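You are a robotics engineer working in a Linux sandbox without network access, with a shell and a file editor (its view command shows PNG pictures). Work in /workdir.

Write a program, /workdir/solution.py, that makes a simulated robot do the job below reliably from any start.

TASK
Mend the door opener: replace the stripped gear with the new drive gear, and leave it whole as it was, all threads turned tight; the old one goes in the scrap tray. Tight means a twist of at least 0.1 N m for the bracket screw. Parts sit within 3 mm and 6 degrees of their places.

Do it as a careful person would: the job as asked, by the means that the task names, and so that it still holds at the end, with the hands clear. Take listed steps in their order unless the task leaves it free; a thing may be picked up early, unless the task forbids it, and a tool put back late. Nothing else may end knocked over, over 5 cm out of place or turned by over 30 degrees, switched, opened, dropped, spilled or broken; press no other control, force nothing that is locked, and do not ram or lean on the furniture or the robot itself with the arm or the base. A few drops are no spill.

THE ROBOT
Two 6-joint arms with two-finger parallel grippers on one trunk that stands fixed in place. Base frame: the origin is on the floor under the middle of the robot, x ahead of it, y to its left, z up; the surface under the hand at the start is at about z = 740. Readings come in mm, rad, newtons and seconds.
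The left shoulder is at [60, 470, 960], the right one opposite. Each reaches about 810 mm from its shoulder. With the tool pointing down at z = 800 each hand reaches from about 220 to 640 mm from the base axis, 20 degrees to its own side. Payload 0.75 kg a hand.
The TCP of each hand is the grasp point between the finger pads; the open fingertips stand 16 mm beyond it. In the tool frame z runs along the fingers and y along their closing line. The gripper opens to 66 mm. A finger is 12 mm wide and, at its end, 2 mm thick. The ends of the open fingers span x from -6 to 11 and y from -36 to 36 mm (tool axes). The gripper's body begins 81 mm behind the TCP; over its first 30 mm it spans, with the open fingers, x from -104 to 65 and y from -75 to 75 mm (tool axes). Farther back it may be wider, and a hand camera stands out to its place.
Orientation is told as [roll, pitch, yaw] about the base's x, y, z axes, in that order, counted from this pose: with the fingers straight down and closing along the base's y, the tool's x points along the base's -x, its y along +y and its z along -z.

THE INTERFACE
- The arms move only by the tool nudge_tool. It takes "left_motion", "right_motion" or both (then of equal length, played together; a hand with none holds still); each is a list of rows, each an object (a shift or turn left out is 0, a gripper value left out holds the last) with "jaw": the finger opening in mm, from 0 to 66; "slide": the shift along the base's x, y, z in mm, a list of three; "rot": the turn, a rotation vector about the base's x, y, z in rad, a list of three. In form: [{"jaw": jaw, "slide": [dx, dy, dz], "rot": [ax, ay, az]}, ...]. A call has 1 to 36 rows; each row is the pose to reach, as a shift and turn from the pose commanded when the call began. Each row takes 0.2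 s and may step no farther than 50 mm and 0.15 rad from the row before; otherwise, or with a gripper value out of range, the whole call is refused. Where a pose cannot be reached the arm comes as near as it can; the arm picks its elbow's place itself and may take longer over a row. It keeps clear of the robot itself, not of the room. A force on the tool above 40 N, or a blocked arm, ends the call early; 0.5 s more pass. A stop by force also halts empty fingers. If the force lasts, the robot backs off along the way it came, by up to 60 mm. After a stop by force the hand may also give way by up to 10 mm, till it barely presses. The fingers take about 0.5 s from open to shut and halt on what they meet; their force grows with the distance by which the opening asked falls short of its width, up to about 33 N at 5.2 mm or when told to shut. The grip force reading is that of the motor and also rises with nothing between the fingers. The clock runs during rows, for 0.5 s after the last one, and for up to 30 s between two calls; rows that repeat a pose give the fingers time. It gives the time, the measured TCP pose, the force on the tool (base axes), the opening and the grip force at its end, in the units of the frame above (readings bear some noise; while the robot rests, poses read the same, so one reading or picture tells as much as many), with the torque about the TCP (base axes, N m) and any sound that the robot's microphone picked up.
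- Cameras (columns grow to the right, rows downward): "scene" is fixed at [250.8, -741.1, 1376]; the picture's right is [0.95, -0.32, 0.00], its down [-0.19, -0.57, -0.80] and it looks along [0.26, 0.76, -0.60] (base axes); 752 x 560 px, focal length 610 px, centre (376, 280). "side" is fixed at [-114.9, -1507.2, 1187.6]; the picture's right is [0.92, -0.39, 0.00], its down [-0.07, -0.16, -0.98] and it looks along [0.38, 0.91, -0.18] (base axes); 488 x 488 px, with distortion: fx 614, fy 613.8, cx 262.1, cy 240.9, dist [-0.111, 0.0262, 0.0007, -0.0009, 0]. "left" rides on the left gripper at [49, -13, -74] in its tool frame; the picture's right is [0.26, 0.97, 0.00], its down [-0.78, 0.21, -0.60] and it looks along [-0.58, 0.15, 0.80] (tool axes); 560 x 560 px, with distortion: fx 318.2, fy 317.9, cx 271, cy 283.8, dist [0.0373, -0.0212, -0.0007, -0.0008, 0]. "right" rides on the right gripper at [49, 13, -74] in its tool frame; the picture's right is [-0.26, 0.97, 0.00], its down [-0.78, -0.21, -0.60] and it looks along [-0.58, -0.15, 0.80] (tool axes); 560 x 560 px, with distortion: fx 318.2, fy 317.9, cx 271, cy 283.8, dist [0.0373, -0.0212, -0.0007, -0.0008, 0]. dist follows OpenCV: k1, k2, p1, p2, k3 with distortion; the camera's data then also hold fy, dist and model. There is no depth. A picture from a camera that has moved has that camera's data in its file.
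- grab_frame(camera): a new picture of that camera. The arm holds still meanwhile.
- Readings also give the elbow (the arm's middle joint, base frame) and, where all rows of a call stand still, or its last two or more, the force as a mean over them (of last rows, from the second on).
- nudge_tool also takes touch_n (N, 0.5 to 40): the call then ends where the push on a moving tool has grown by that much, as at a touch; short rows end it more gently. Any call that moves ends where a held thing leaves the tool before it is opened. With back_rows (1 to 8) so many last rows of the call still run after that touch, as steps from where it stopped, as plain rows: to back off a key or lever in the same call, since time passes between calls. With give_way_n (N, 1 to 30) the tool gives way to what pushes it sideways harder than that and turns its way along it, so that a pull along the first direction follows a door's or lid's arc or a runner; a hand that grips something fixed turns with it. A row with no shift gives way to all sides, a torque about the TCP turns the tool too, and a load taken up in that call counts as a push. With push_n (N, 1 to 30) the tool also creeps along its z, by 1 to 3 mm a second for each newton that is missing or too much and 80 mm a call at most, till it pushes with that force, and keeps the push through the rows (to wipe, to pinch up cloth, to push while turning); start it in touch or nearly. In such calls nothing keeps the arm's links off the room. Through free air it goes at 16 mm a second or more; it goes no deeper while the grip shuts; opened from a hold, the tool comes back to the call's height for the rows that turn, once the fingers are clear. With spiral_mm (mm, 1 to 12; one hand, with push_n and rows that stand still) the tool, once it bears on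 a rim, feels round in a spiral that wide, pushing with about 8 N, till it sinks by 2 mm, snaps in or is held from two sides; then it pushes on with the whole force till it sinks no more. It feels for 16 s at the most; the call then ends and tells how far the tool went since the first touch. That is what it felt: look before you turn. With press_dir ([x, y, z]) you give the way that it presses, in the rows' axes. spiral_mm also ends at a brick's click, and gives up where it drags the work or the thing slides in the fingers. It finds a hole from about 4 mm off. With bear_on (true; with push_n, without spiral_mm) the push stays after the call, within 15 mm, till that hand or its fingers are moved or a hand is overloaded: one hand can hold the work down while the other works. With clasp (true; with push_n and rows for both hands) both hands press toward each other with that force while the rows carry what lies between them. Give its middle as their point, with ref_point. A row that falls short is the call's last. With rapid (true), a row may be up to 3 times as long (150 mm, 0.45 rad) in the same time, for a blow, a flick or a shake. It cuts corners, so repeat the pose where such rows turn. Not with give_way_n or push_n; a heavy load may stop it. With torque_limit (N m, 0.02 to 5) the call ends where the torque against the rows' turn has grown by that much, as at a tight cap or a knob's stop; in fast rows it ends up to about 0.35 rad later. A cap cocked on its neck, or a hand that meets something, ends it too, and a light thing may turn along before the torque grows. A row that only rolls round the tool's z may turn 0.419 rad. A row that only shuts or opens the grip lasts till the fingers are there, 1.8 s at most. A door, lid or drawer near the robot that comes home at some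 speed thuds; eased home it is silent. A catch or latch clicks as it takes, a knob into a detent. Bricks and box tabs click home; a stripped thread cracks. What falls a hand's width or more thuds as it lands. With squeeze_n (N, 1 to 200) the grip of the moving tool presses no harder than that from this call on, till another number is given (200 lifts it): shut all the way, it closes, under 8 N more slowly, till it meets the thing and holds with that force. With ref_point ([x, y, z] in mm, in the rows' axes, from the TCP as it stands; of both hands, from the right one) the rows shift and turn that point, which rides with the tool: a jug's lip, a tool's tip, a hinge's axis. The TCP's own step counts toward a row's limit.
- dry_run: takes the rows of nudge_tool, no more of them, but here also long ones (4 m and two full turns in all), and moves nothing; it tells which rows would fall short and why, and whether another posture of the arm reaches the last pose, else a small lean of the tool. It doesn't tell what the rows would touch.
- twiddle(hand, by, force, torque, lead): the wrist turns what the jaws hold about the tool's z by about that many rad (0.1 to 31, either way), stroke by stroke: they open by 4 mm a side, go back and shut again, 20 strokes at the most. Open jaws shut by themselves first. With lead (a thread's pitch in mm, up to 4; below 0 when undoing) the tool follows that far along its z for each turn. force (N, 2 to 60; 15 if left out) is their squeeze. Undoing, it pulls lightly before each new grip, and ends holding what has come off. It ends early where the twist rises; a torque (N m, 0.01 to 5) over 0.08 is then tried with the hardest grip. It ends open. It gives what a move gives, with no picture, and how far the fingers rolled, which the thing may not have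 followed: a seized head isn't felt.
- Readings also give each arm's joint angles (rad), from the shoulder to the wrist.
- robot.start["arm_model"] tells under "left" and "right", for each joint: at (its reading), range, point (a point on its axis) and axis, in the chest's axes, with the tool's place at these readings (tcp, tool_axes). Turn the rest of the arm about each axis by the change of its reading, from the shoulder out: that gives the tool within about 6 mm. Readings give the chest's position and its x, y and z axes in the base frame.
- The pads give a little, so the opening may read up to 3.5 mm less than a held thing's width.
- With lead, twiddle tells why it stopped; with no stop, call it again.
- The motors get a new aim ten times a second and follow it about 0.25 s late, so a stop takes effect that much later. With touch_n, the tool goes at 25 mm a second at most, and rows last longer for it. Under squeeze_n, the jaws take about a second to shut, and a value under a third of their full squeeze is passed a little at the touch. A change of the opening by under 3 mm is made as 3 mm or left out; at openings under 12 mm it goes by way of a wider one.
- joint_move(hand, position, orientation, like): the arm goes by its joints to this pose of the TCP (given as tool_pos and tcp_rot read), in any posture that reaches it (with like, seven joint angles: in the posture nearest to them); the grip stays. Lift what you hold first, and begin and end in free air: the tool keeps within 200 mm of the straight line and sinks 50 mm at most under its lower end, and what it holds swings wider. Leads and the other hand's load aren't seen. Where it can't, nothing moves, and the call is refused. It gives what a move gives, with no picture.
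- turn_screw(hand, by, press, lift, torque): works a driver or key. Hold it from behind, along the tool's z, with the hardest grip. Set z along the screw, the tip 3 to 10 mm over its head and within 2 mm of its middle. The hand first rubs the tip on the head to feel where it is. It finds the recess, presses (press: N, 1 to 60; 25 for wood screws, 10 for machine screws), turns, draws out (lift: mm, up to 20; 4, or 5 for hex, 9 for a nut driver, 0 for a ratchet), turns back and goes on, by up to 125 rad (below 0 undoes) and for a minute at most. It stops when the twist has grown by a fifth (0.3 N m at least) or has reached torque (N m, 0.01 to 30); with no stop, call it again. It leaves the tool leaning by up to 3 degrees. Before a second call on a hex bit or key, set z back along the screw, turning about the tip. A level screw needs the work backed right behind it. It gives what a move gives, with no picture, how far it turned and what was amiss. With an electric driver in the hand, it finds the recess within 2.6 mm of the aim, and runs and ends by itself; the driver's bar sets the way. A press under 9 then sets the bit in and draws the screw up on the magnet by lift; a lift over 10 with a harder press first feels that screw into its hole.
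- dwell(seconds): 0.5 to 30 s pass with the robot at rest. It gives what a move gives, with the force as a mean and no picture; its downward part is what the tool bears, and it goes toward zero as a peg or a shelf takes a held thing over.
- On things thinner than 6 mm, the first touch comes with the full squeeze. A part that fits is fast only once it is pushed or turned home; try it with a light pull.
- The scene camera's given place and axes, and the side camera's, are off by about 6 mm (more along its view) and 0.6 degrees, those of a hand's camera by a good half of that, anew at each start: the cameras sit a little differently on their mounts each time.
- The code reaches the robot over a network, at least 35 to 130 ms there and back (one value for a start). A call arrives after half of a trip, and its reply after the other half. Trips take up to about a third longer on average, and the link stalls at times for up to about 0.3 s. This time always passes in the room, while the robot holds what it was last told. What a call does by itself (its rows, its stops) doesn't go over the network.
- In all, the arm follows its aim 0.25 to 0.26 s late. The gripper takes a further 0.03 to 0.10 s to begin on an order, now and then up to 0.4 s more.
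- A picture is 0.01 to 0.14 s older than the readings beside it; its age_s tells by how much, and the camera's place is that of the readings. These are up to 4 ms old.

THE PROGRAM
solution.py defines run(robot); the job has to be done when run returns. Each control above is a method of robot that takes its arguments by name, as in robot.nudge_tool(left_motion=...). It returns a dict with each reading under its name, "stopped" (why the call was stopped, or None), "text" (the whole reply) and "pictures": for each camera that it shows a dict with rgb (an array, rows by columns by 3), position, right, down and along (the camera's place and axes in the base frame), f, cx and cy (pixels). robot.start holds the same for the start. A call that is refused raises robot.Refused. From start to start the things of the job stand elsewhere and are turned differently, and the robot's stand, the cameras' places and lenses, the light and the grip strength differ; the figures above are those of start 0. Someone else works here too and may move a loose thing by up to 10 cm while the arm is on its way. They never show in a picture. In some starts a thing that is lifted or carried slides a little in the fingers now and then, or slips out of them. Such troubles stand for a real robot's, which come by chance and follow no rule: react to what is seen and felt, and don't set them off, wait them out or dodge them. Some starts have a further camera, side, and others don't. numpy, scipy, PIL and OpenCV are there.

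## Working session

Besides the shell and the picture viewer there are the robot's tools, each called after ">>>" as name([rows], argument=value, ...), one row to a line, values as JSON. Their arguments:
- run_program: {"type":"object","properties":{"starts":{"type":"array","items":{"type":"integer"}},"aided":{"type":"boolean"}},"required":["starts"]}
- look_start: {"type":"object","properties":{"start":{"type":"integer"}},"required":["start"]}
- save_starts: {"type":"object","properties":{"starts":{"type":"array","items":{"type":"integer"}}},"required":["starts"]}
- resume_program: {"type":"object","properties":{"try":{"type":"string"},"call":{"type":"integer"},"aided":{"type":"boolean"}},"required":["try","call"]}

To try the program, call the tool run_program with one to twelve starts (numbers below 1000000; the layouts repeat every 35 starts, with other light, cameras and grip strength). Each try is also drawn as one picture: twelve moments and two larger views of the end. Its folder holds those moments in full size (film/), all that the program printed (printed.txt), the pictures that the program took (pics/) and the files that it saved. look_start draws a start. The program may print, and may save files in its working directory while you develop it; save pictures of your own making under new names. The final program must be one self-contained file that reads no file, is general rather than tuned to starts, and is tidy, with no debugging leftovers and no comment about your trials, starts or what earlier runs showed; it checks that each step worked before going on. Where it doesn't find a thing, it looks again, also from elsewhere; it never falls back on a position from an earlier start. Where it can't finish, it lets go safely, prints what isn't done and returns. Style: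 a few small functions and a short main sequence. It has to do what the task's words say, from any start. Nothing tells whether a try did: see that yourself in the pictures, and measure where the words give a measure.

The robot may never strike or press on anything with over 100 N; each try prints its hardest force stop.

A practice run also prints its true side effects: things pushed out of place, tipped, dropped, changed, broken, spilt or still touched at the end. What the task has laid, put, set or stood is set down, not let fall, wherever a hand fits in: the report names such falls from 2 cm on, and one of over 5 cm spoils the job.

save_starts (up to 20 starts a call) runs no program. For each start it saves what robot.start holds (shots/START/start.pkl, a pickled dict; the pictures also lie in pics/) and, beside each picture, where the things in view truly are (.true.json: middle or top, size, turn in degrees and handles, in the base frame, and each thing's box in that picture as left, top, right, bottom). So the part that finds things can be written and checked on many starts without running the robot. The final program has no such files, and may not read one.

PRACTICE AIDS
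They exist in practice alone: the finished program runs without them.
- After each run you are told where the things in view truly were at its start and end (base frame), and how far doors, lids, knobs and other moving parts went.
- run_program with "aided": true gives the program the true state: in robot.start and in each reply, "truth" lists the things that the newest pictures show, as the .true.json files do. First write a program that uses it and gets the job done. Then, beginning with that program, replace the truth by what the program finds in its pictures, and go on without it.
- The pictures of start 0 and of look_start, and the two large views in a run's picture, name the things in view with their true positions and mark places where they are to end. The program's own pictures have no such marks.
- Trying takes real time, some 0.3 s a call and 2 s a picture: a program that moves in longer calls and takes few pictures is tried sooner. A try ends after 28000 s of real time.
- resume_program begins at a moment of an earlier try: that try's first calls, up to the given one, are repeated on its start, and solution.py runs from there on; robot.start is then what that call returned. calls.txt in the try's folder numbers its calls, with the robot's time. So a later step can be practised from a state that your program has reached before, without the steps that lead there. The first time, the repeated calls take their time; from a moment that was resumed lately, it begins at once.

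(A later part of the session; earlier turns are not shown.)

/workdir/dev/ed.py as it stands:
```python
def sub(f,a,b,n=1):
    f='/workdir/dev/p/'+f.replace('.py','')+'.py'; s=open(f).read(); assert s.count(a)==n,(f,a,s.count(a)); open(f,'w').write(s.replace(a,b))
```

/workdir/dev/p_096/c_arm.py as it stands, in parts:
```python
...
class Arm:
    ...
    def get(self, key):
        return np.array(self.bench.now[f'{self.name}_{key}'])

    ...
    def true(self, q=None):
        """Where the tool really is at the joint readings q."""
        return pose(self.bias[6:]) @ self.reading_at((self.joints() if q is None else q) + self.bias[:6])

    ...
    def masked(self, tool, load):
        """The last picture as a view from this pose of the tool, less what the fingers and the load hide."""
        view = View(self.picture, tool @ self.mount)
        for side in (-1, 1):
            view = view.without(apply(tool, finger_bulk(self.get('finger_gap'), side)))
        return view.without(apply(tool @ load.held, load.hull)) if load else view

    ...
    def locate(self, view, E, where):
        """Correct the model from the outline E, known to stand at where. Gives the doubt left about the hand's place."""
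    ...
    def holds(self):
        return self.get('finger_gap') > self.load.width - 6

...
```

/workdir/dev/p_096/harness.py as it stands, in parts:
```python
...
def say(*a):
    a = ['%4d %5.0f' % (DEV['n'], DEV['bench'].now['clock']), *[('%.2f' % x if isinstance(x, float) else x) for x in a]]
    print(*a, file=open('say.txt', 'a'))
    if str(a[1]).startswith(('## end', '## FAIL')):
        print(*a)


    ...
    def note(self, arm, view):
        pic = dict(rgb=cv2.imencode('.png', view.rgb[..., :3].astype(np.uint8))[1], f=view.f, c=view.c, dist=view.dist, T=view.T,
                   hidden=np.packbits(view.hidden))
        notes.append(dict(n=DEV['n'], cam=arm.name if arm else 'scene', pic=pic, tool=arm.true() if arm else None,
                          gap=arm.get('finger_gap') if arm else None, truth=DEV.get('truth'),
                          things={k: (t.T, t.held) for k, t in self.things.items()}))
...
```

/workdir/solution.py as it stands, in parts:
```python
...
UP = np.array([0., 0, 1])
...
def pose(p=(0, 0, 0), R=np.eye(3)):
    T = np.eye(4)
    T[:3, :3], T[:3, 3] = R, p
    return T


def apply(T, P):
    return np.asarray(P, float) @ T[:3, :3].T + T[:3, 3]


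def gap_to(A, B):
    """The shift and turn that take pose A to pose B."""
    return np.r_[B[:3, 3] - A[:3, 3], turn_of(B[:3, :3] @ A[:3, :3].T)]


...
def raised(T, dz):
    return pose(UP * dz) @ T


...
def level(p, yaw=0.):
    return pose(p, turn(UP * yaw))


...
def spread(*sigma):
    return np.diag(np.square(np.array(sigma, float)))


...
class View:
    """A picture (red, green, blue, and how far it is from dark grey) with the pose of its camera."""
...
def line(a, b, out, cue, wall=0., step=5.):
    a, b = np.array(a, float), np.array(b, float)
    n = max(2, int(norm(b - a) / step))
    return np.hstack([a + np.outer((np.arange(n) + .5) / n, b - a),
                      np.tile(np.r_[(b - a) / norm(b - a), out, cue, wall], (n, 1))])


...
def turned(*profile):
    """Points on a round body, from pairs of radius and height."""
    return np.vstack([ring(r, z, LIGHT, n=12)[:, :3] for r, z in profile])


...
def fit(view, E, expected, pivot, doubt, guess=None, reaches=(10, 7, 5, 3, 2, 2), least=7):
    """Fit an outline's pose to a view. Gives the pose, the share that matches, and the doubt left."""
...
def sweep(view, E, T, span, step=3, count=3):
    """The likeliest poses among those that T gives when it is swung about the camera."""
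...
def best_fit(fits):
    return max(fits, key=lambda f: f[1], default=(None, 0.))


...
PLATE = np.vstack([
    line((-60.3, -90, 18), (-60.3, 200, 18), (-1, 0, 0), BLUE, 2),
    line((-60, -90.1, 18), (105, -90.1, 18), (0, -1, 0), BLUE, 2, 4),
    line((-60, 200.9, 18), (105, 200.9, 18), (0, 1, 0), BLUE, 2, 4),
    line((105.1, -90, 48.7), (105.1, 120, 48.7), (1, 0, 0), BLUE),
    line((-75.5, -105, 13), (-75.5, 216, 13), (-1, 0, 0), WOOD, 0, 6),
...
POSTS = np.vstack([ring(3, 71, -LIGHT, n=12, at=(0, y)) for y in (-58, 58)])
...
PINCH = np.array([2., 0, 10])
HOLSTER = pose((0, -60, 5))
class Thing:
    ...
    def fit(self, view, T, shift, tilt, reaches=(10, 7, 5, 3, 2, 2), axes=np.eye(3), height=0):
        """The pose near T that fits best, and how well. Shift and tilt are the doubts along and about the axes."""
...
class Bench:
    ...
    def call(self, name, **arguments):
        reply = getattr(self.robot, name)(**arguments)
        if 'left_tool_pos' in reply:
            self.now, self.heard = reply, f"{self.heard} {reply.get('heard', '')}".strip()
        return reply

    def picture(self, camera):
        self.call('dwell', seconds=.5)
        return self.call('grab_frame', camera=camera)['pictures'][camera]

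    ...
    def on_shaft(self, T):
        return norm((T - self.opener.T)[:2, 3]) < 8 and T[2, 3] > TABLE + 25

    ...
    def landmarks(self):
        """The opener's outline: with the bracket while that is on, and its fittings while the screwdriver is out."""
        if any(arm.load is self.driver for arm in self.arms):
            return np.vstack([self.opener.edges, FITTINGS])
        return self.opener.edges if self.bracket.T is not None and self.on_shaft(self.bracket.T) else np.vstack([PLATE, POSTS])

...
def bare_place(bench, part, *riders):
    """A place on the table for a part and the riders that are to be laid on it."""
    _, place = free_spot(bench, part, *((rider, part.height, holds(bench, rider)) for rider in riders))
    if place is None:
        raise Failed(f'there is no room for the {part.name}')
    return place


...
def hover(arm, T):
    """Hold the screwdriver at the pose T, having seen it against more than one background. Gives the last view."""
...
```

```bash
cd /workdir; sed -n 1081,1560p solution.py
```

```text
    poses = [above @ pose((x, y, 0)) for x in (0, 30, 70, 110) for y in (-110, -80, -55, 55, 80, 110)]
    arm.travel(sorted(poses, key=fault)[part.misses % 4])
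    if base is arm.bench.opener:
        arm.view()
    else:
        confirm(arm, base)
    return pose((base.T - was)[:3, 3] * [1, 1, 0]) @ goal


def bring(arm, part, goal):
    """Hold the part over the goal. Gives the pose that the hand has when the part is there."""
    bench, hand = arm.bench, goal @ part.grip
    arm.travel(arm.over(hand))
    part.places.insert(0, goal)
    if not in_hand(arm, part).sharp and bench.on_shaft(goal):
        peek(arm, goal, bench.opener)
        arm.travel(arm.over(hand))
        in_hand(arm, part)
    hand = pose((goal - hand @ part.held)[:3, 3]) @ hand if part.round or part.askew else goal @ inv(part.held)
    arm.settle(arm.over(hand), 2)
    return hand


def slide_on(arm, part, hand):
    """Slide the part down the shaft and press it home. Tells whether it is there."""
    bench, snaps = arm.bench, part is arm.bench.cap
    bench.heard = ''
    if part.askew:
        return False
    arm.land(part.held[:3, 3], apply(bench.opener.T, UP * SHAFT_TOP) + SHIFTS[part.misses % 6], 5, 4)
    if arm.seek(hand) > 12:
        return False
    if snaps:
        in_hand(arm, part)
    if not part.askew:
        arm.press(hand, 25 if snaps else 7)
    return 'snap' in bench.heard or not snaps


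def set_down(arm, part, hand):
    arm.ease(hand, -1, rocks=0)
    arm.press(raised(hand, -8), 7)
    return True


def put(arm, part, goal):
    """Bring the held part over the goal, lower it until it rests, and let go."""
    hand = bring(arm, part, goal)
    down = (slide_on if arm.bench.on_shaft(goal) else set_down)(arm, part, hand)
    if not down or arm.true()[2, 3] > hand[2, 3] + 9:
        arm.go(arm.over(hand), 8, free=False)
        in_hand(arm, part)
        raise Missed(f'the {part.name} does not go down')
    let_go(arm, goal)
    confirm(arm, part)


def move(bench, part, goal):
    """Move a part to the goal, which may lie on a loose thing, in one trip or more."""
    for _ in range(3):
        arm, grip, start, end = choose(bench, part, goal)
        if start is not None:
            take(arm, part, grip, start)
        put(arm, part, peek(arm, end, bench.under(end)) if bench.under(end) else end)
        if norm((end - goal)[:3, 3]) < 1:
            return
    raise Failed(f'the {part.name} could not be moved')


def track(arm, part):
    """Find a part that has fallen: in its place, caught aslant on the shaft, or wherever it has come to lie."""
    bench, part.fell = arm.bench, True
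    top = raised(bench.opener.T, SHAFT_TOP - 8)
    for place in part.places:
        shaft = bench.on_shaft(place)
        part.T = bench.seat(part) if shaft else place
        arm.travel(arm.over(level((top if shaft else place)[:3, 3], heading(place[:, 0])) @ part.grip, 40))
        if spot(arm, part) or shaft and spot_aslant(arm.view(), part, top, .6):
            return
    bench.find(part, heights=LEDGES)


def recover(bench):
    """After a miss: see where a lost load has gone, and fit the working arm to the opener afresh."""
    arm = bench.working
    part = arm.load
    if part:
        part.misses += 1
    if part and not arm.holds():
        arm.load = None
        arm.jaw(20)
        arm.go(raised(arm.true(), 25), free=False)
        arm.jaw(64)
        if part is bench.driver:
            part.T = bench.block.T @ HOLSTER
        else:
            track(arm, part)
    if bench.opener.T is not None and not (arm.load and part.misses % 2):
        orient(bench, arm)


# ---------------------------------------------------------------- turning a screw by hand

RISE, PITCH, STROKE = 6, 1, 2.8
LEAD = PITCH * STROKE / np.pi


def leaning(arm, p, angle):
    """The pose with the fingertips at p and the wrist at that angle, leaning outward no more than the reach needs."""
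    poses = [pose(p, pointing(heading(p - arm.shoulder), tilt)) for tilt in np.arange(0, .3, .01)]
    T = next((T for T in poses if norm(arm.stretch(T @ pose(-UP * TIPS))) < 584), poses[-1])
    return T @ level((0, 0, 0), angle) @ pose(-TIPS)


def visit(bench, name):
    """Bring the nearer hand over a screw. Gives that arm, and the place of the head when it is seated."""
    seated = apply(bench.opener.T, SCREWS[name])
    arm = bench.nearest(pose(seated))
    arm.jaw(30, 1)
    arm.travel(leaning(arm, seated + UP * 25, 0))
    arm.view()
    return arm, seated


def head_height(arm, seated):
    """How far a screw's head stands over its seat, as seen from two sides; None if it is not upright in its hole."""
    arm.jaw(30, 1)
    arm.go(leaning(arm, seated + UP * 25, arm.wrist()), free=False)
    for angles in ((-1.3, 1.3), (.8, -.8), (-1.7, .3)):
        T, doubt, seen = pose(seated + UP * RISE / 2), spread(1, 1, 4, .01, .01, .01), 0
        for angle in angles:
            arm.roll(angle - arm.wrist())
            view = arm.view()
            T, good, doubt = fit(view, HEAD, T, T[:3, 3], doubt + spread(.4, .4, .2, 0, 0, 0), reaches=(8, 5, 3, 2, 2))
            seen += view.located * good
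        if seen > 1.4:
            return T[2, 3] - seated[2]


def pinch_head(arm, p, angle, squeeze):
    """Pinch a head with the fingertips at p and the wrist at that angle."""
    arm.jaw(21, 1)
    arm.go(leaning(arm, p + UP * 16, arm.wrist()), free=False)
    arm.roll(angle - arm.wrist())
    arm.go(leaning(arm, p + UP * 8, arm.wrist()), free=False)
    for _ in range(3):
        arm.land(TIPS, p, 4.5, 2, .8)
        if apply(arm.true(), TIPS)[2] < p[2] + 1.8:
            break
    arm.jaw(0, 3, squeeze_n=squeeze)


def stroke(arm, p, way, squeeze, legs):
    """Pinch a head and roll it, inward if way is 1. Tells whether the fingers stayed on it and round its middle."""
    pinch_head(arm, p, -way * STROKE, squeeze)
    for leg in range(legs):
        arm.roll((way * STROKE - arm.wrist()) / (legs - leg), 0 if leg else 3)
        if arm.get('finger_gap') < 8 or norm((apply(arm.true(), TIPS) - p)[:2]) > 5.3:
            arm.jaw(21)
            arm.go(raised(arm.true(), 12), free=False)
            return False
    return True


def spin(bench, name, way):
    """Run a screw in to its seat (way 1) or out of its thread (way -1) with the fingers.

    The head's height and the strokes so far tell how many are left; one more is added to be sure.
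    """
    (arm, seated), height, gone, finished = visit(bench, name), 0, 0, False
    for _ in range(10):
        before, height = height, head_height(arm, seated)
        if height is None and way < 0:
            return
        if height is None:
            raise Missed(f'the {name} screw is not in its hole')
        left = max(height if way > 0 else RISE - min(height + .6, gone), 0)
        if finished and left < (1.2 if abs(height - before) > .5 else 2.6):
            return
        strokes = 4 if left > 4.5 else int(left / LEAD) + 2
        styles = [(9, 4) if way > 0 and left - k * LEAD < 1.5 else (200, 1) if way < 0 and height < 2 else (14, 1)
                  for k in range(strokes)]
        held = next((k for k, style in enumerate(styles) if not stroke(arm, seated - UP, way, *style)), strokes)
        gone, finished = gone + held * LEAD, left <= 4.5 and (held == strokes or way > 0)
    raise Failed(f'the {name} screw does not turn')


# ---------------------------------------------------------------- tightening with the screwdriver

HANDLE, SLEEVE, BIT, SLANT, SWEEP, TIGHT = 132, 189.3, 4.5, .43, .9, .27


def sight_driver(arm):
    """Look down on the block and note its place. Gives the screwdriver's axis if it stands there as expected."""
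    block, driver = arm.bench.block, arm.bench.driver
    was = block.T
    arm.travel(arm.within_reach(was @ HOLSTER @ pose((0, 25, 260), pointing(0))))
    view = arm.view()
    T, good = block.search(view, TABLE, block.T, 130)
    if good > .5:
        block.T = flat(T)
    else:
        arm.bench.find(block)
    driver.T = block.T @ HOLSTER
    ends = [P[:3, 3] - driver.T[:3, 3] for P in view.patches(yellow, driver.T[2, 3] + 195, (34, 34))]
    axis = min(ends, key=norm, default=np.full(3, 99))
    if good < .5 or norm((block.T - was)[:2, 3]) > 25 or norm(axis[:2]) > 18:
        raise Missed('the screwdriver was not seen standing in its block')
    return axis


def take_driver(bench):
    """Draw the screwdriver out of its block, with the hand tilted against it. Gives the arm."""
    arm, driver = bench.nearest(bench.driver.T), bench.driver
    arm.jaw(64, 1)
    axis, ahead = sight_driver(arm), heading(driver.T[:3, 3] - arm.shoulder)
    square = (heading(driver.T[:, 0]) - ahead + np.pi / 4) % (np.pi / 2) - np.pi / 4
    driver.T = pose(driver.T[:3, 3], turn(np.cross(UP, axis / norm(axis))) @ turn(UP * (ahead + square)))
    grip = pose(UP * HANDLE, pointing(0, SLANT)) @ pose((-2, 0, 0))
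    hand = driver.T @ grip
    arm.go(raised(hand, 115))
    arm.go(hand, 12)
    arm.settle(hand, 1.5)
    arm.jaw(0, 3, squeeze_n=200)
    driver.grip, driver.held = grip, inv(raised(grip, (arm.true() - hand)[2, 3]))
    arm.load, driver.places, driver.T, driver.collar = driver, [driver.T], None, None
    arm.go(raised(hand, 85), 8, free=False)
    arm.check_grip()
    return arm


def dark_tip(views, u, span=36):
    """The upper end of the narrow patch near the pixel u that is dark in all these views, if there is one."""
    x, y = np.maximum(u - span, 0).astype(int)
    light = np.max([view.rgb[y:y + 2 * span, x:x + 2 * span, :3].max(2) for view in views], 0)
    sharp, soft = (cv2.GaussianBlur(light, (0, 0), sigma) for sigma in (1, 3))
    around = cv2.morphologyEx(soft, cv2.MORPH_CLOSE, np.ones((21, 21)))
    at = np.unravel_index(np.argmin(soft / around), soft.shape)
    _, labels = cv2.connectedComponents((sharp < .7 * sharp[at] + .3 * around[at]).astype(np.uint8))
    patch = np.argwhere(labels == labels[at])[:, ::-1]
    end = patch[patch[:, 1] < patch[0, 1] + 12]
    return end.mean(0) + (x, y) if np.ptp(end[:, 0]) < 17 and end[0, 1] > max(at[0] - 12, 0) and soft[at] < .8 * around[at] else None


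def collar_length(view, T):
    """The yellow collar's length in the picture: it grows as the screwdriver slants in the fingers."""
    u = np.linspace(*view.project(apply(T, [UP * 60, UP * HANDLE])), 800)
    yellowness = view.colour(u + np.array([[[-3, 0]], [[0, 0]], [[3, 0]]])).sum(0) @ [.5, .5, -1, 0]
    rise = yellowness[12:] - yellowness[:-12]
    return norm(view.ray(u[rise.argmax()]) - view.ray(u[rise.argmin()]))


def slide_of(view, T):
    """How far the screwdriver has slid down from the pose T, by the end of its sleeve near the picture's border."""
    slides = np.arange(25, -25, -.25)
    u = view.project(apply(T, [[(-10, y, SLEEVE - slide) for slide in slides] for y in (-8.4, 8.4)]))
    r, g, b, _ = view.colour(u).mean(0).T
    slide = slides[np.argmax(np.where(u[..., 1].min(0) > len(view.rgb), slides <= 0, b < .3 * (r + g) - 8))]
    return slide if abs(slide) > 3 else 0


def sight_tip(arm, views):
    """Note how the screwdriver sits in the fingers: roughly by its handle, then by its tip if that is in the picture."""
    driver, view, tool = arm.load, views[-1], arm.true()
    slide, collar = slide_of(view, tool @ driver.held), collar_length(view, tool @ driver.held)
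    swing = 3.7 * (collar + .003 * slide - driver.collar) if driver.collar else 0
    driver.held, driver.collar = about(PINCH, [0, swing, 0]) @ driver.held @ pose(-UP * slide), collar
    now, eye = tool @ driver.held, view.T[:3, 3]
    pinch, bit = apply(tool, PINCH), apply(now, UP * BIT)
    u = dark_tip(views, view.project(bit))
    if u is None:
        return view.project(bit)[1] < 10
    axis = pinch - eye - view.ray(u) * ((bit - eye) @ now[:3, 2]) / (view.ray(u) @ now[:3, 2])
    driver.held = inv(tool) @ about(pinch, np.cross((pinch - bit) / norm(pinch - bit), axis / norm(axis))) @ now
    return True


def hover(arm, T):
    """Hold the screwdriver at the pose T, having seen it against more than one background. Gives the last view."""
    views = []
    for shift in (14, 0, -14, 0):
        arm.travel(arm.within_reach(T @ pose((abs(shift) / 2, shift, abs(shift))) @ inv(arm.load.held), 2))
        views.append(arm.view())
        if not shift and sight_tip(arm, views):
            return views[-1]
    raise Missed('the tip of the screwdriver was not seen')


def pinpoint(view, E, p):
    """Where the view shows the small round mark E that should lie at the point p, and how well."""
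    T, good, _ = best_fit(fit(view, E, pose(p), p, spread(4, 4, .1, .01, .01, .01), guess, (5, 3, 2, 2))
                          for guess in sweep(view, E, pose(p), 15, 2, 2) + [pose(p)])
    return T[:3, 3], good


def driving(arm, head, angle, height):
    """The screwdriver's pose over a head, leaning outward no more than the arm's reach needs."""
    for tilt in np.arange(0, .33, .01):
        T = pose(head, pointing(heading(head - arm.shoulder), tilt) @ DOWN) @ level((0, 0, 0), angle)
        if norm(arm.stretch(T @ inv(arm.load.held))) < 592:
            break
    return T @ pose(UP * height)


def drive(arm, head):
    """Bear down on a head and swing the hand round the tip. Tells whether the screw came tight."""
    driver, twists, trim = arm.load, [0], np.zeros(3)
    for angle in np.arange(SWEEP, -SWEEP - .4, -.11):
        trim[2] = max((arm.true() @ driver.held)[2, 3] - head[2], -4)
        T = driving(arm, head + trim, angle, 0)
        arm.go(T @ inv(driver.held), free=False, bear=.025 + .04 * max(twists[-1], 0))
        arm.check_grip()
        trim[:2] += .4 * (head - (arm.true() @ driver.held)[:3, 3])[:2]
        twists.append(arm.get('moment') @ T[:3, 2])
        tight = min(twists[-2:]) > TIGHT or twists[-1] > 1.6 * TIGHT
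        if tight or angle < -SWEEP and twists[-1] < TIGHT / 2:
            break
    for height in range(20, 70, 10):
        arm.go(raised(driving(arm, head, angle + .08, 0), height) @ inv(driver.held), 6, free=False)
        if (arm.true() @ driver.held)[2, 3] > head[2] + 10:
            return tight
    raise Failed('the screwdriver is caught in a screw')


def tighten(bench, name):
    """Tighten a screw with the screwdriver, which is gripped anew when it has turned in the fingers."""
    driver, place = bench.driver, apply(bench.opener.T, SCREWS[name])
    for shift in 3 * SHIFTS:
        if bench.holder() and abs(lean(driver.held) - SLANT) > .11:
            return_driver(bench)
        arm = bench.holder() or take_driver(bench)
        view = hover(arm, driving(arm, apply(bench.opener.T, SCREWS['right']), SWEEP, 22))
        if name != 'right':
            arm.travel(driving(arm, place, SWEEP, 22) @ inv(driver.held))
            view = arm.view()
        head, good = pinpoint(view, HEAD, place)
        head = (head if good > .6 else place) + shift
        arm.go(driving(arm, head, SWEEP, 14) @ inv(driver.held))
        arm.land(driver.held[:3, 3], head, 4.5, 4)
        if drive(arm, head):
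            return
    raise Failed(f'the {name} screw does not come tight')


def stand_driver(arm):
    """Lower the screwdriver into its hole and let go."""
    block, driver = arm.bench.block, arm.load
    yaw = heading(driver.places[0][:, 0])
    view = hover(arm, level(apply(block.T @ HOLSTER, UP * 92), yaw) @ pose((-30 - 6 * driver.misses, 18 + 2 * driver.misses, 0)))
    T, good = best_fit(block.fit(view, guess, (5, 5, 2), (.01, .01)) for guess in [block.T, *sweep(view, block.edges, block.T, 60)])
    hole, clear = pinpoint(view, HOLE, apply(flat(T) @ HOLSTER, UP * 65))
    if min(good / .2, clear / .5) < 1:
        raise Missed('the hole in the screwdriver block was not seen')
    block.T = flat(T)
    hand = level(hole - UP * 65, yaw) @ inv(driver.held)
    arm.go(raised(hand, 82))
    arm.land(driver.held[:3, 3], hole + SHIFTS[driver.misses % 6], 6, 8)
    arm.ease(hand, -1)
    arm.press(hand, 5)
    if not -10 < arm.true()[2, 3] - hand[2, 3] < 15:
        arm.go(raised(hand, 90), 8, free=False)
        raise Missed('the screwdriver does not go into its block')
    arm.jaw(60)
    arm.load, driver.T = None, hand @ driver.held
    arm.go(raised(arm.true(), 115), 15, free=False)


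def return_driver(bench):
    if bench.holder():
        stand_driver(bench.holder())
    sight_driver(bench.working)


# ---------------------------------------------------------------- the job

def park(bench, part, *riders):
    move(bench, part, resting_place(bench, part, *riders))


def scrap(bench, part):
    move(bench, part, level([*bench.tray.T[:2, 3], TABLE + 4]))


def take_off_bracket(bench):
    """Park the bracket. If its screws still hold it, undo them further."""
    try:
        park(bench, bench.bracket)
    except Stuck:
        for name in SCREWS:
            spin(bench, name, -1)
        raise


def refit(bench, part):
    move(bench, part, bench.seat(part))


def refit_bracket(bench):
    """Seat the bracket, and again if a screw has tipped over instead of finding its post."""
    refit(bench, bench.bracket)
    for name in SCREWS:
        if head_height(*visit(bench, name)) is None:
            raise Missed(f'the {name} screw is not in its hole')


def go_home(bench):
    for arm in bench.arms:
        arm.travel_alone(arm.home)


def lay_down(bench):
    """Lower the load, if there is one, to a bare place and let go. The screwdriver is laid nearly flat."""
    arm = bench.holder()
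    if arm:
        part = arm.load
        _, place = stance(arm, part, part.grip, bare_place(bench, part), True)
        if part is bench.driver:
            place = spun(place, heading(place[:3, 3] - arm.shoulder)) @ pose((-100, 0, 0), turn([0, 1.3, 0]))
        hand = place @ inv(part.held)
        arm.travel(arm.over(hand))
        set_down(arm, part, hand)
        let_go(arm, place)


def attempt(bench, action, *arguments):
    """Do one step, and start it over after a miss."""
    for tries_left in range(6, -1, -1):
        try:
            if tries_left < 6:
                recover(bench)
            return action(bench, *arguments)
        except (Missed, bench.robot.Refused) as trouble:
            if not tries_left:
                raise Failed(trouble) from trouble


def give_up(bench):
    """Put away what is held, and take the hands clear."""
    has_driver = any(arm.load is bench.driver for arm in bench.arms)
    for action in [return_driver] * has_driver + [lay_down, go_home]:
        try:
            attempt(bench, action)
        except Failed as trouble:
            print(f'While clearing up: {trouble}.')


def plan(bench):
    return [('find the things', survey),
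            ('take off the cap', park, bench.cap),
            ('take off the sprocket', park, bench.sprocket, bench.bracket),
            ('undo the left screw', spin, 'left', -1),
            ('undo the right screw', spin, 'right', -1),
            ('take off the bracket', take_off_bracket),
            ('put the stripped gear in the tray', scrap, bench.old),
            ('fit the new gear', refit, bench.new),
            ('put the bracket back', refit_bracket),
            ('run in the right screw', spin, 'right', 1),
            ('run in the left screw', spin, 'left', 1),
            ('tighten the right screw', tighten, 'right'),
            ('tighten the left screw', tighten, 'left'),
            ('put the screwdriver back', return_driver),
            ('put the sprocket back', refit, bench.sprocket),
            ('put the cap back', refit, bench.cap),
            ('clear the hands', go_home)]


def run(robot):
    bench = Bench(robot)
    steps = plan(bench)
    for done, (_, action, *arguments) in enumerate(steps):
        try:
            attempt(bench, action, *arguments)
        except Failed as trouble:
            print(f'Stopped: {trouble}. Not done:', ', '.join(text for text, *_ in steps[done:]))
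            return give_up(bench)
    print('The new gear is in, and the opener is whole again.')
```

```bash
cd /workdir/dev; awk 'length>120 {print FILENAME": "FNR": "length": "$0}' p/[a-y]*.py p/z_run.py | grep -v '#D$'; grep -n -A5 "def scene" p/d_bench.py; grep -n -B1 -A6 "reply = self.bench.call('nudge_tool', \*\*{self.name + '_motion': \[{}" p/c_arm.py
```

```text
p/a_vision.py: 232: 123:                      + [line((corner - x, s * y, z), (x - corner, s * y, z), (0, s, 0), cue, wall, step) for s in (-1, 1)])
p/b_things.py: 32: 127:         self.hull = turned((x, 0), (x, z / 2), (x / 2, z)) if self.round else list(itertools.product((-x, x), (-y, y), (0, z)))
p/c_arm.py: 108: 124:         T, good, _ = best_fit(fit(view, E, np.eye(4), PINCH, spread(5, 5, 5, .005, .005, .005), pose(p), (7, 5, 3, 2, 2), 4)
p/c_arm.py: 125: 123:         blur = np.inf if where is None else self.locate(self.masked(self.true(), self.load), self.bench.landmarks(), where)
p/c_arm.py: 132: 121:         """Correct the model from the outline E, known to stand at where. Gives the doubt left about the hand's place."""
p/c_arm.py: 251: 121:             seen = np.where(slid, off + self.FRICTION * way, np.clip(self.sag, off - self.FRICTION, off + self.FRICTION))
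p/d_bench.py: 57: 127:         return self.opener.edges if self.bracket.T is not None and self.on_shaft(self.bracket.T) else np.vstack([PLATE, POSTS])
p/e_move.py: 59: 122:         return min(((a[0] + b[0], *a[1:], b[3]) for a, b in zip(holds(bench, part), holds(bench, part, goal))), key=first)
p/e_move.py: 84: 121:     return raised(bench.sprocket.T, bench.sprocket.height) if part is bench.bracket else bare_place(bench, part, *riders)
p/h_driver.py: 60: 133:     return end.mean(0) + (x, y) if np.ptp(end[:, 0]) < 17 and end[0, 1] > max(at[0] - 12, 0) and soft[at] < .8 * around[at] else None
p/h_driver.py: 81: 121:     """Note how the screwdriver sits in the fingers: roughly by its handle, then by its tip if that is in the picture."""
p/h_driver.py: 173: 129:     view = hover(arm, level(apply(block.T @ HOLSTER, UP * 92), yaw) @ pose((-30 - 6 * driver.misses, 18 + 2 * driver.misses, 0)))
p/h_driver.py: 174: 132:     T, good = best_fit(block.fit(view, guess, (5, 5, 2), (.01, .01)) for guess in [block.T, *sweep(view, block.edges, block.T, 60)])
p/harness.py: 37: 164:         things = {k: {a: getattr(t, a) for a in ('T', 'held', 'grip', 'places', 'misses', 'fell', 'askew', 'collar') if hasattr(t, a)} for k, t in b.things.items()}
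p/harness.py: 54: 129:         pic = dict(rgb=cv2.imencode('.png', view.rgb[..., :3].astype(np.uint8))[1], f=view.f, c=view.c, dist=view.dist, T=view.T,
p/harness.py: 61: 154:     rng = np.random.default_rng([int(abs(robot.start['left_tool_pos'][0]) * 10), int(abs(robot.start['right_tool_pos'][1]) * 10), DROP[3] if DROP else 0])
p/harness.py: 70: 152:                 rows = [dict(slide=d[:3].tolist(), rot=d[3:].tolist(), **({'jaw': self.load.width + 4} if i >= k else {})) for i, d in enumerate(steps)]
p/harness.py: 75: 276:                 say('DROPPED', self.load.name, 'at', self.true()[:3, 3] - self.bench.opener.T[:3, 3], [(t['name'], (t['centre'] - self.bench.opener.T[:3, 3]).round(), t.get('tilt')) for t in DEV.get('truth', []) if self.load.name.split()[-1] in t['name'] and t.get('centre')])
59:    def scene(self):
60-        view = View(self.picture('scene'))
61-        self.note(None, view)  #D
62-        return view
63-
64-    def lookouts(self, thing):
345-        while left > 4.5 and stalls < 3 and self.get('finger_gap') > self.load.width - 2.5:
346:            reply = self.bench.call('nudge_tool', **{self.name + '_motion': [{}, {}]}, push_n=6, spiral_mm=5,
347-                                    press_dir=[0, 0, -1])
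348-            say('   seek', gap_to(T, self.true())[:3], self.get('ft_force'), str(reply['stopped'])[29:90], reply.get('heard'))  #D
349-            self.sync()
350-            self.check_grip()
351-            left, was = (self.true() - T)[2, 3], left
352-            stalls += left > was - 4
```

```bash
cd /workdir/dev; cat > e40.py <<'EOF'
from ed import sub
sub('a_vision', """    return np.vstack([line((s * x, corner - y, z), (s * x, y - corner, z), (s, 0, 0), cue, wall, step) for s in (-1, 1)]
                     + [line((corner - x, s * y, z), (x - corner, s * y, z), (0, s, 0), cue, wall, step) for s in (-1, 1)])
""", """    sides = [((s * x, corner - y, z), (s * x, y - corner, z), (s, 0, 0)) for s in (-1, 1)]
    ends = [((corner - x, s * y, z), (x - corner, s * y, z), (0, s, 0)) for s in (-1, 1)]
    return np.vstack([line(*edge, cue, wall, step) for edge in sides + ends])
""")
sub('b_things', """        self.hull = turned((x, 0), (x, z / 2), (x / 2, z)) if self.round else list(itertools.product((-x, x), (-y, y), (0, z)))
""", """        corners = list(itertools.product((-x, x), (-y, y), (0, z)))
        self.hull = turned((x, 0), (x, z / 2), (x / 2, z)) if self.round else corners
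""")
sub('c_arm', """        T, good, _ = best_fit(fit(view, E, np.eye(4), PINCH, spread(5, 5, 5, .005, .005, .005), pose(p), (7, 5, 3, 2, 2), 4)
""", """        doubt = spread(5, 5, 5, .005, .005, .005)
        T, good, _ = best_fit(fit(view, E, np.eye(4), PINCH, doubt, pose(p), (7, 5, 3, 2, 2), 4)
""")
sub('c_arm', """        blur = np.inf if where is None else self.locate(self.masked(self.true(), self.load), self.bench.landmarks(), where)
""", """        view = self.masked(self.true(), self.load)
        blur = np.inf if where is None else self.locate(view, self.bench.landmarks(), where)
""")
sub('c_arm', "Correct the model from the outline E, known to stand at where. Gives the doubt left about the hand's place.", "Correct the model from the outline E, known to stand at where. Gives the doubt left about the hand.")
sub('c_arm', """            seen = np.where(slid, off + self.FRICTION * way, np.clip(self.sag, off - self.FRICTION, off + self.FRICTION))
""", """            stuck = np.clip(self.sag, off - self.FRICTION, off + self.FRICTION)
            seen = np.where(slid, off + self.FRICTION * way, stuck)
""")
sub('d_bench', """        return self.opener.edges if self.bracket.T is not None and self.on_shaft(self.bracket.T) else np.vstack([PLATE, POSTS])
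""", """        if self.bracket.T is not None and self.on_shaft(self.bracket.T):
            return self.opener.edges
        return np.vstack([PLATE, POSTS])
""")
sub('e_move', """        return min(((a[0] + b[0], *a[1:], b[3]) for a, b in zip(holds(bench, part), holds(bench, part, goal))), key=first)
""", """        ends = zip(holds(bench, part), holds(bench, part, goal))
        return min(((a[0] + b[0], *a[1:], b[3]) for a, b in ends), key=first)
""")
sub('e_move', """    return raised(bench.sprocket.T, bench.sprocket.height) if part is bench.bracket else bare_place(bench, part, *riders)
""", """    if part is bench.bracket:
        return raised(bench.sprocket.T, bench.sprocket.height)
    return bare_place(bench, part, *riders)
""")
sub('h_driver', """    return end.mean(0) + (x, y) if np.ptp(end[:, 0]) < 17 and end[0, 1] > max(at[0] - 12, 0) and soft[at] < .8 * around[at] else None
""", """    if np.ptp(end[:, 0]) < 17 and end[0, 1] > max(at[0] - 12, 0) and soft[at] < .8 * around[at]:
        return end.mean(0) + (x, y)
""")
sub('h_driver', "Note how the screwdriver sits in the fingers: roughly by its handle, then by its tip if that is in the picture.", "Note how the screwdriver sits in the fingers: roughly by its handle, then by its tip if that is in view.")
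sub('h_driver', """    view = hover(arm, level(apply(block.T @ HOLSTER, UP * 92), yaw) @ pose((-30 - 6 * driver.misses, 18 + 2 * driver.misses, 0)))
    T, good = best_fit(block.fit(view, guess, (5, 5, 2), (.01, .01)) for guess in [block.T, *sweep(view, block.edges, block.T, 60)])
""", """    aside = pose((-30 - 6 * driver.misses, 18 + 2 * driver.misses, 0))
    view = hover(arm, level(apply(block.T @ HOLSTER, UP * 92), yaw) @ aside)
    guesses = [block.T, *sweep(view, block.edges, block.T, 60)]
    T, good = best_fit(block.fit(view, guess, (5, 5, 2), (.01, .01)) for guess in guesses)
""")
sub('d_bench', """        view = View(self.picture('scene'))
        self.note(None, view)  #D
        return view
""", """        view = View(self.picture('scene'))  #D
        self.note(None, view)  #D
        return view  #D
        return View(self.picture('scene'))
""")
sub('c_arm', """            reply = self.bench.call('nudge_tool', **{self.name + '_motion': [{}, {}]}, push_n=6, spiral_mm=5,
                                    press_dir=[0, 0, -1])
            say('   seek', gap_to(T, self.true())[:3], self.get('ft_force'), str(reply['stopped'])[29:90], reply.get('heard'))  #D
""", """            self.bench.call('nudge_tool', **{self.name + '_motion': [{}, {}]}, push_n=6, spiral_mm=5,
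                            press_dir=[0, 0, -1])
            say('   seek', gap_to(T, self.true())[:3], self.get('ft_force'), str(self.bench.now['stopped'])[29:90], self.bench.now.get('heard'))  #D
""")
EOF
cat ed.py; PYTHONPATH=. python3 e40.py; python3 mp.py final; awk 'length>120' ../solution.py; python3 lint.py | grep -v nodoc; grep -n -A12 "def view" p/c_arm.py
```

```text
def sub(f,a,b,n=1):
    f='/workdir/dev/p/'+f.replace('.py','')+'.py'; s=open(f).read(); assert s.count(a)==n,(f,a,s.count(a)); open(f,'w').write(s.replace(a,b))
unused def run
red 176 unused ['b']
blue 180 unused ['g']
set_down 1129 unused ['part']
[(25, 'make_things'), (23, 'survey'), (23, 'stand_driver'), (22, 'fit'), (21, 'spin'), (21, 'go'), (21, 'free_spot'), (19, 'take'), (19, 'land'), (18, 'tighten'), (18, 'take_driver'), (18, 'plan')] 164
123:    def view(self, of_load=False):
124-        """A new picture. Where it shows the opener, that corrects the arm's model."""
125-        self.picture, where = self.bench.picture(self.name), self.bench.opener.T
126-        view = self.masked(self.true(), self.load)
127-        blur = np.inf if where is None else self.locate(view, self.bench.landmarks(), where)
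128-        view = self.masked(self.true(), None if of_load else self.load)
129-        view.located, view.sharp = blur < np.inf, blur < 1.2
130-        self.bench.note(self, view)  #D
131-        return view
132-
133-    def locate(self, view, E, where):
134-        """Correct the model from the outline E, known to stand at where. Gives the doubt left about the hand."""
135-        q, tool = self.joints(), self.true()
```

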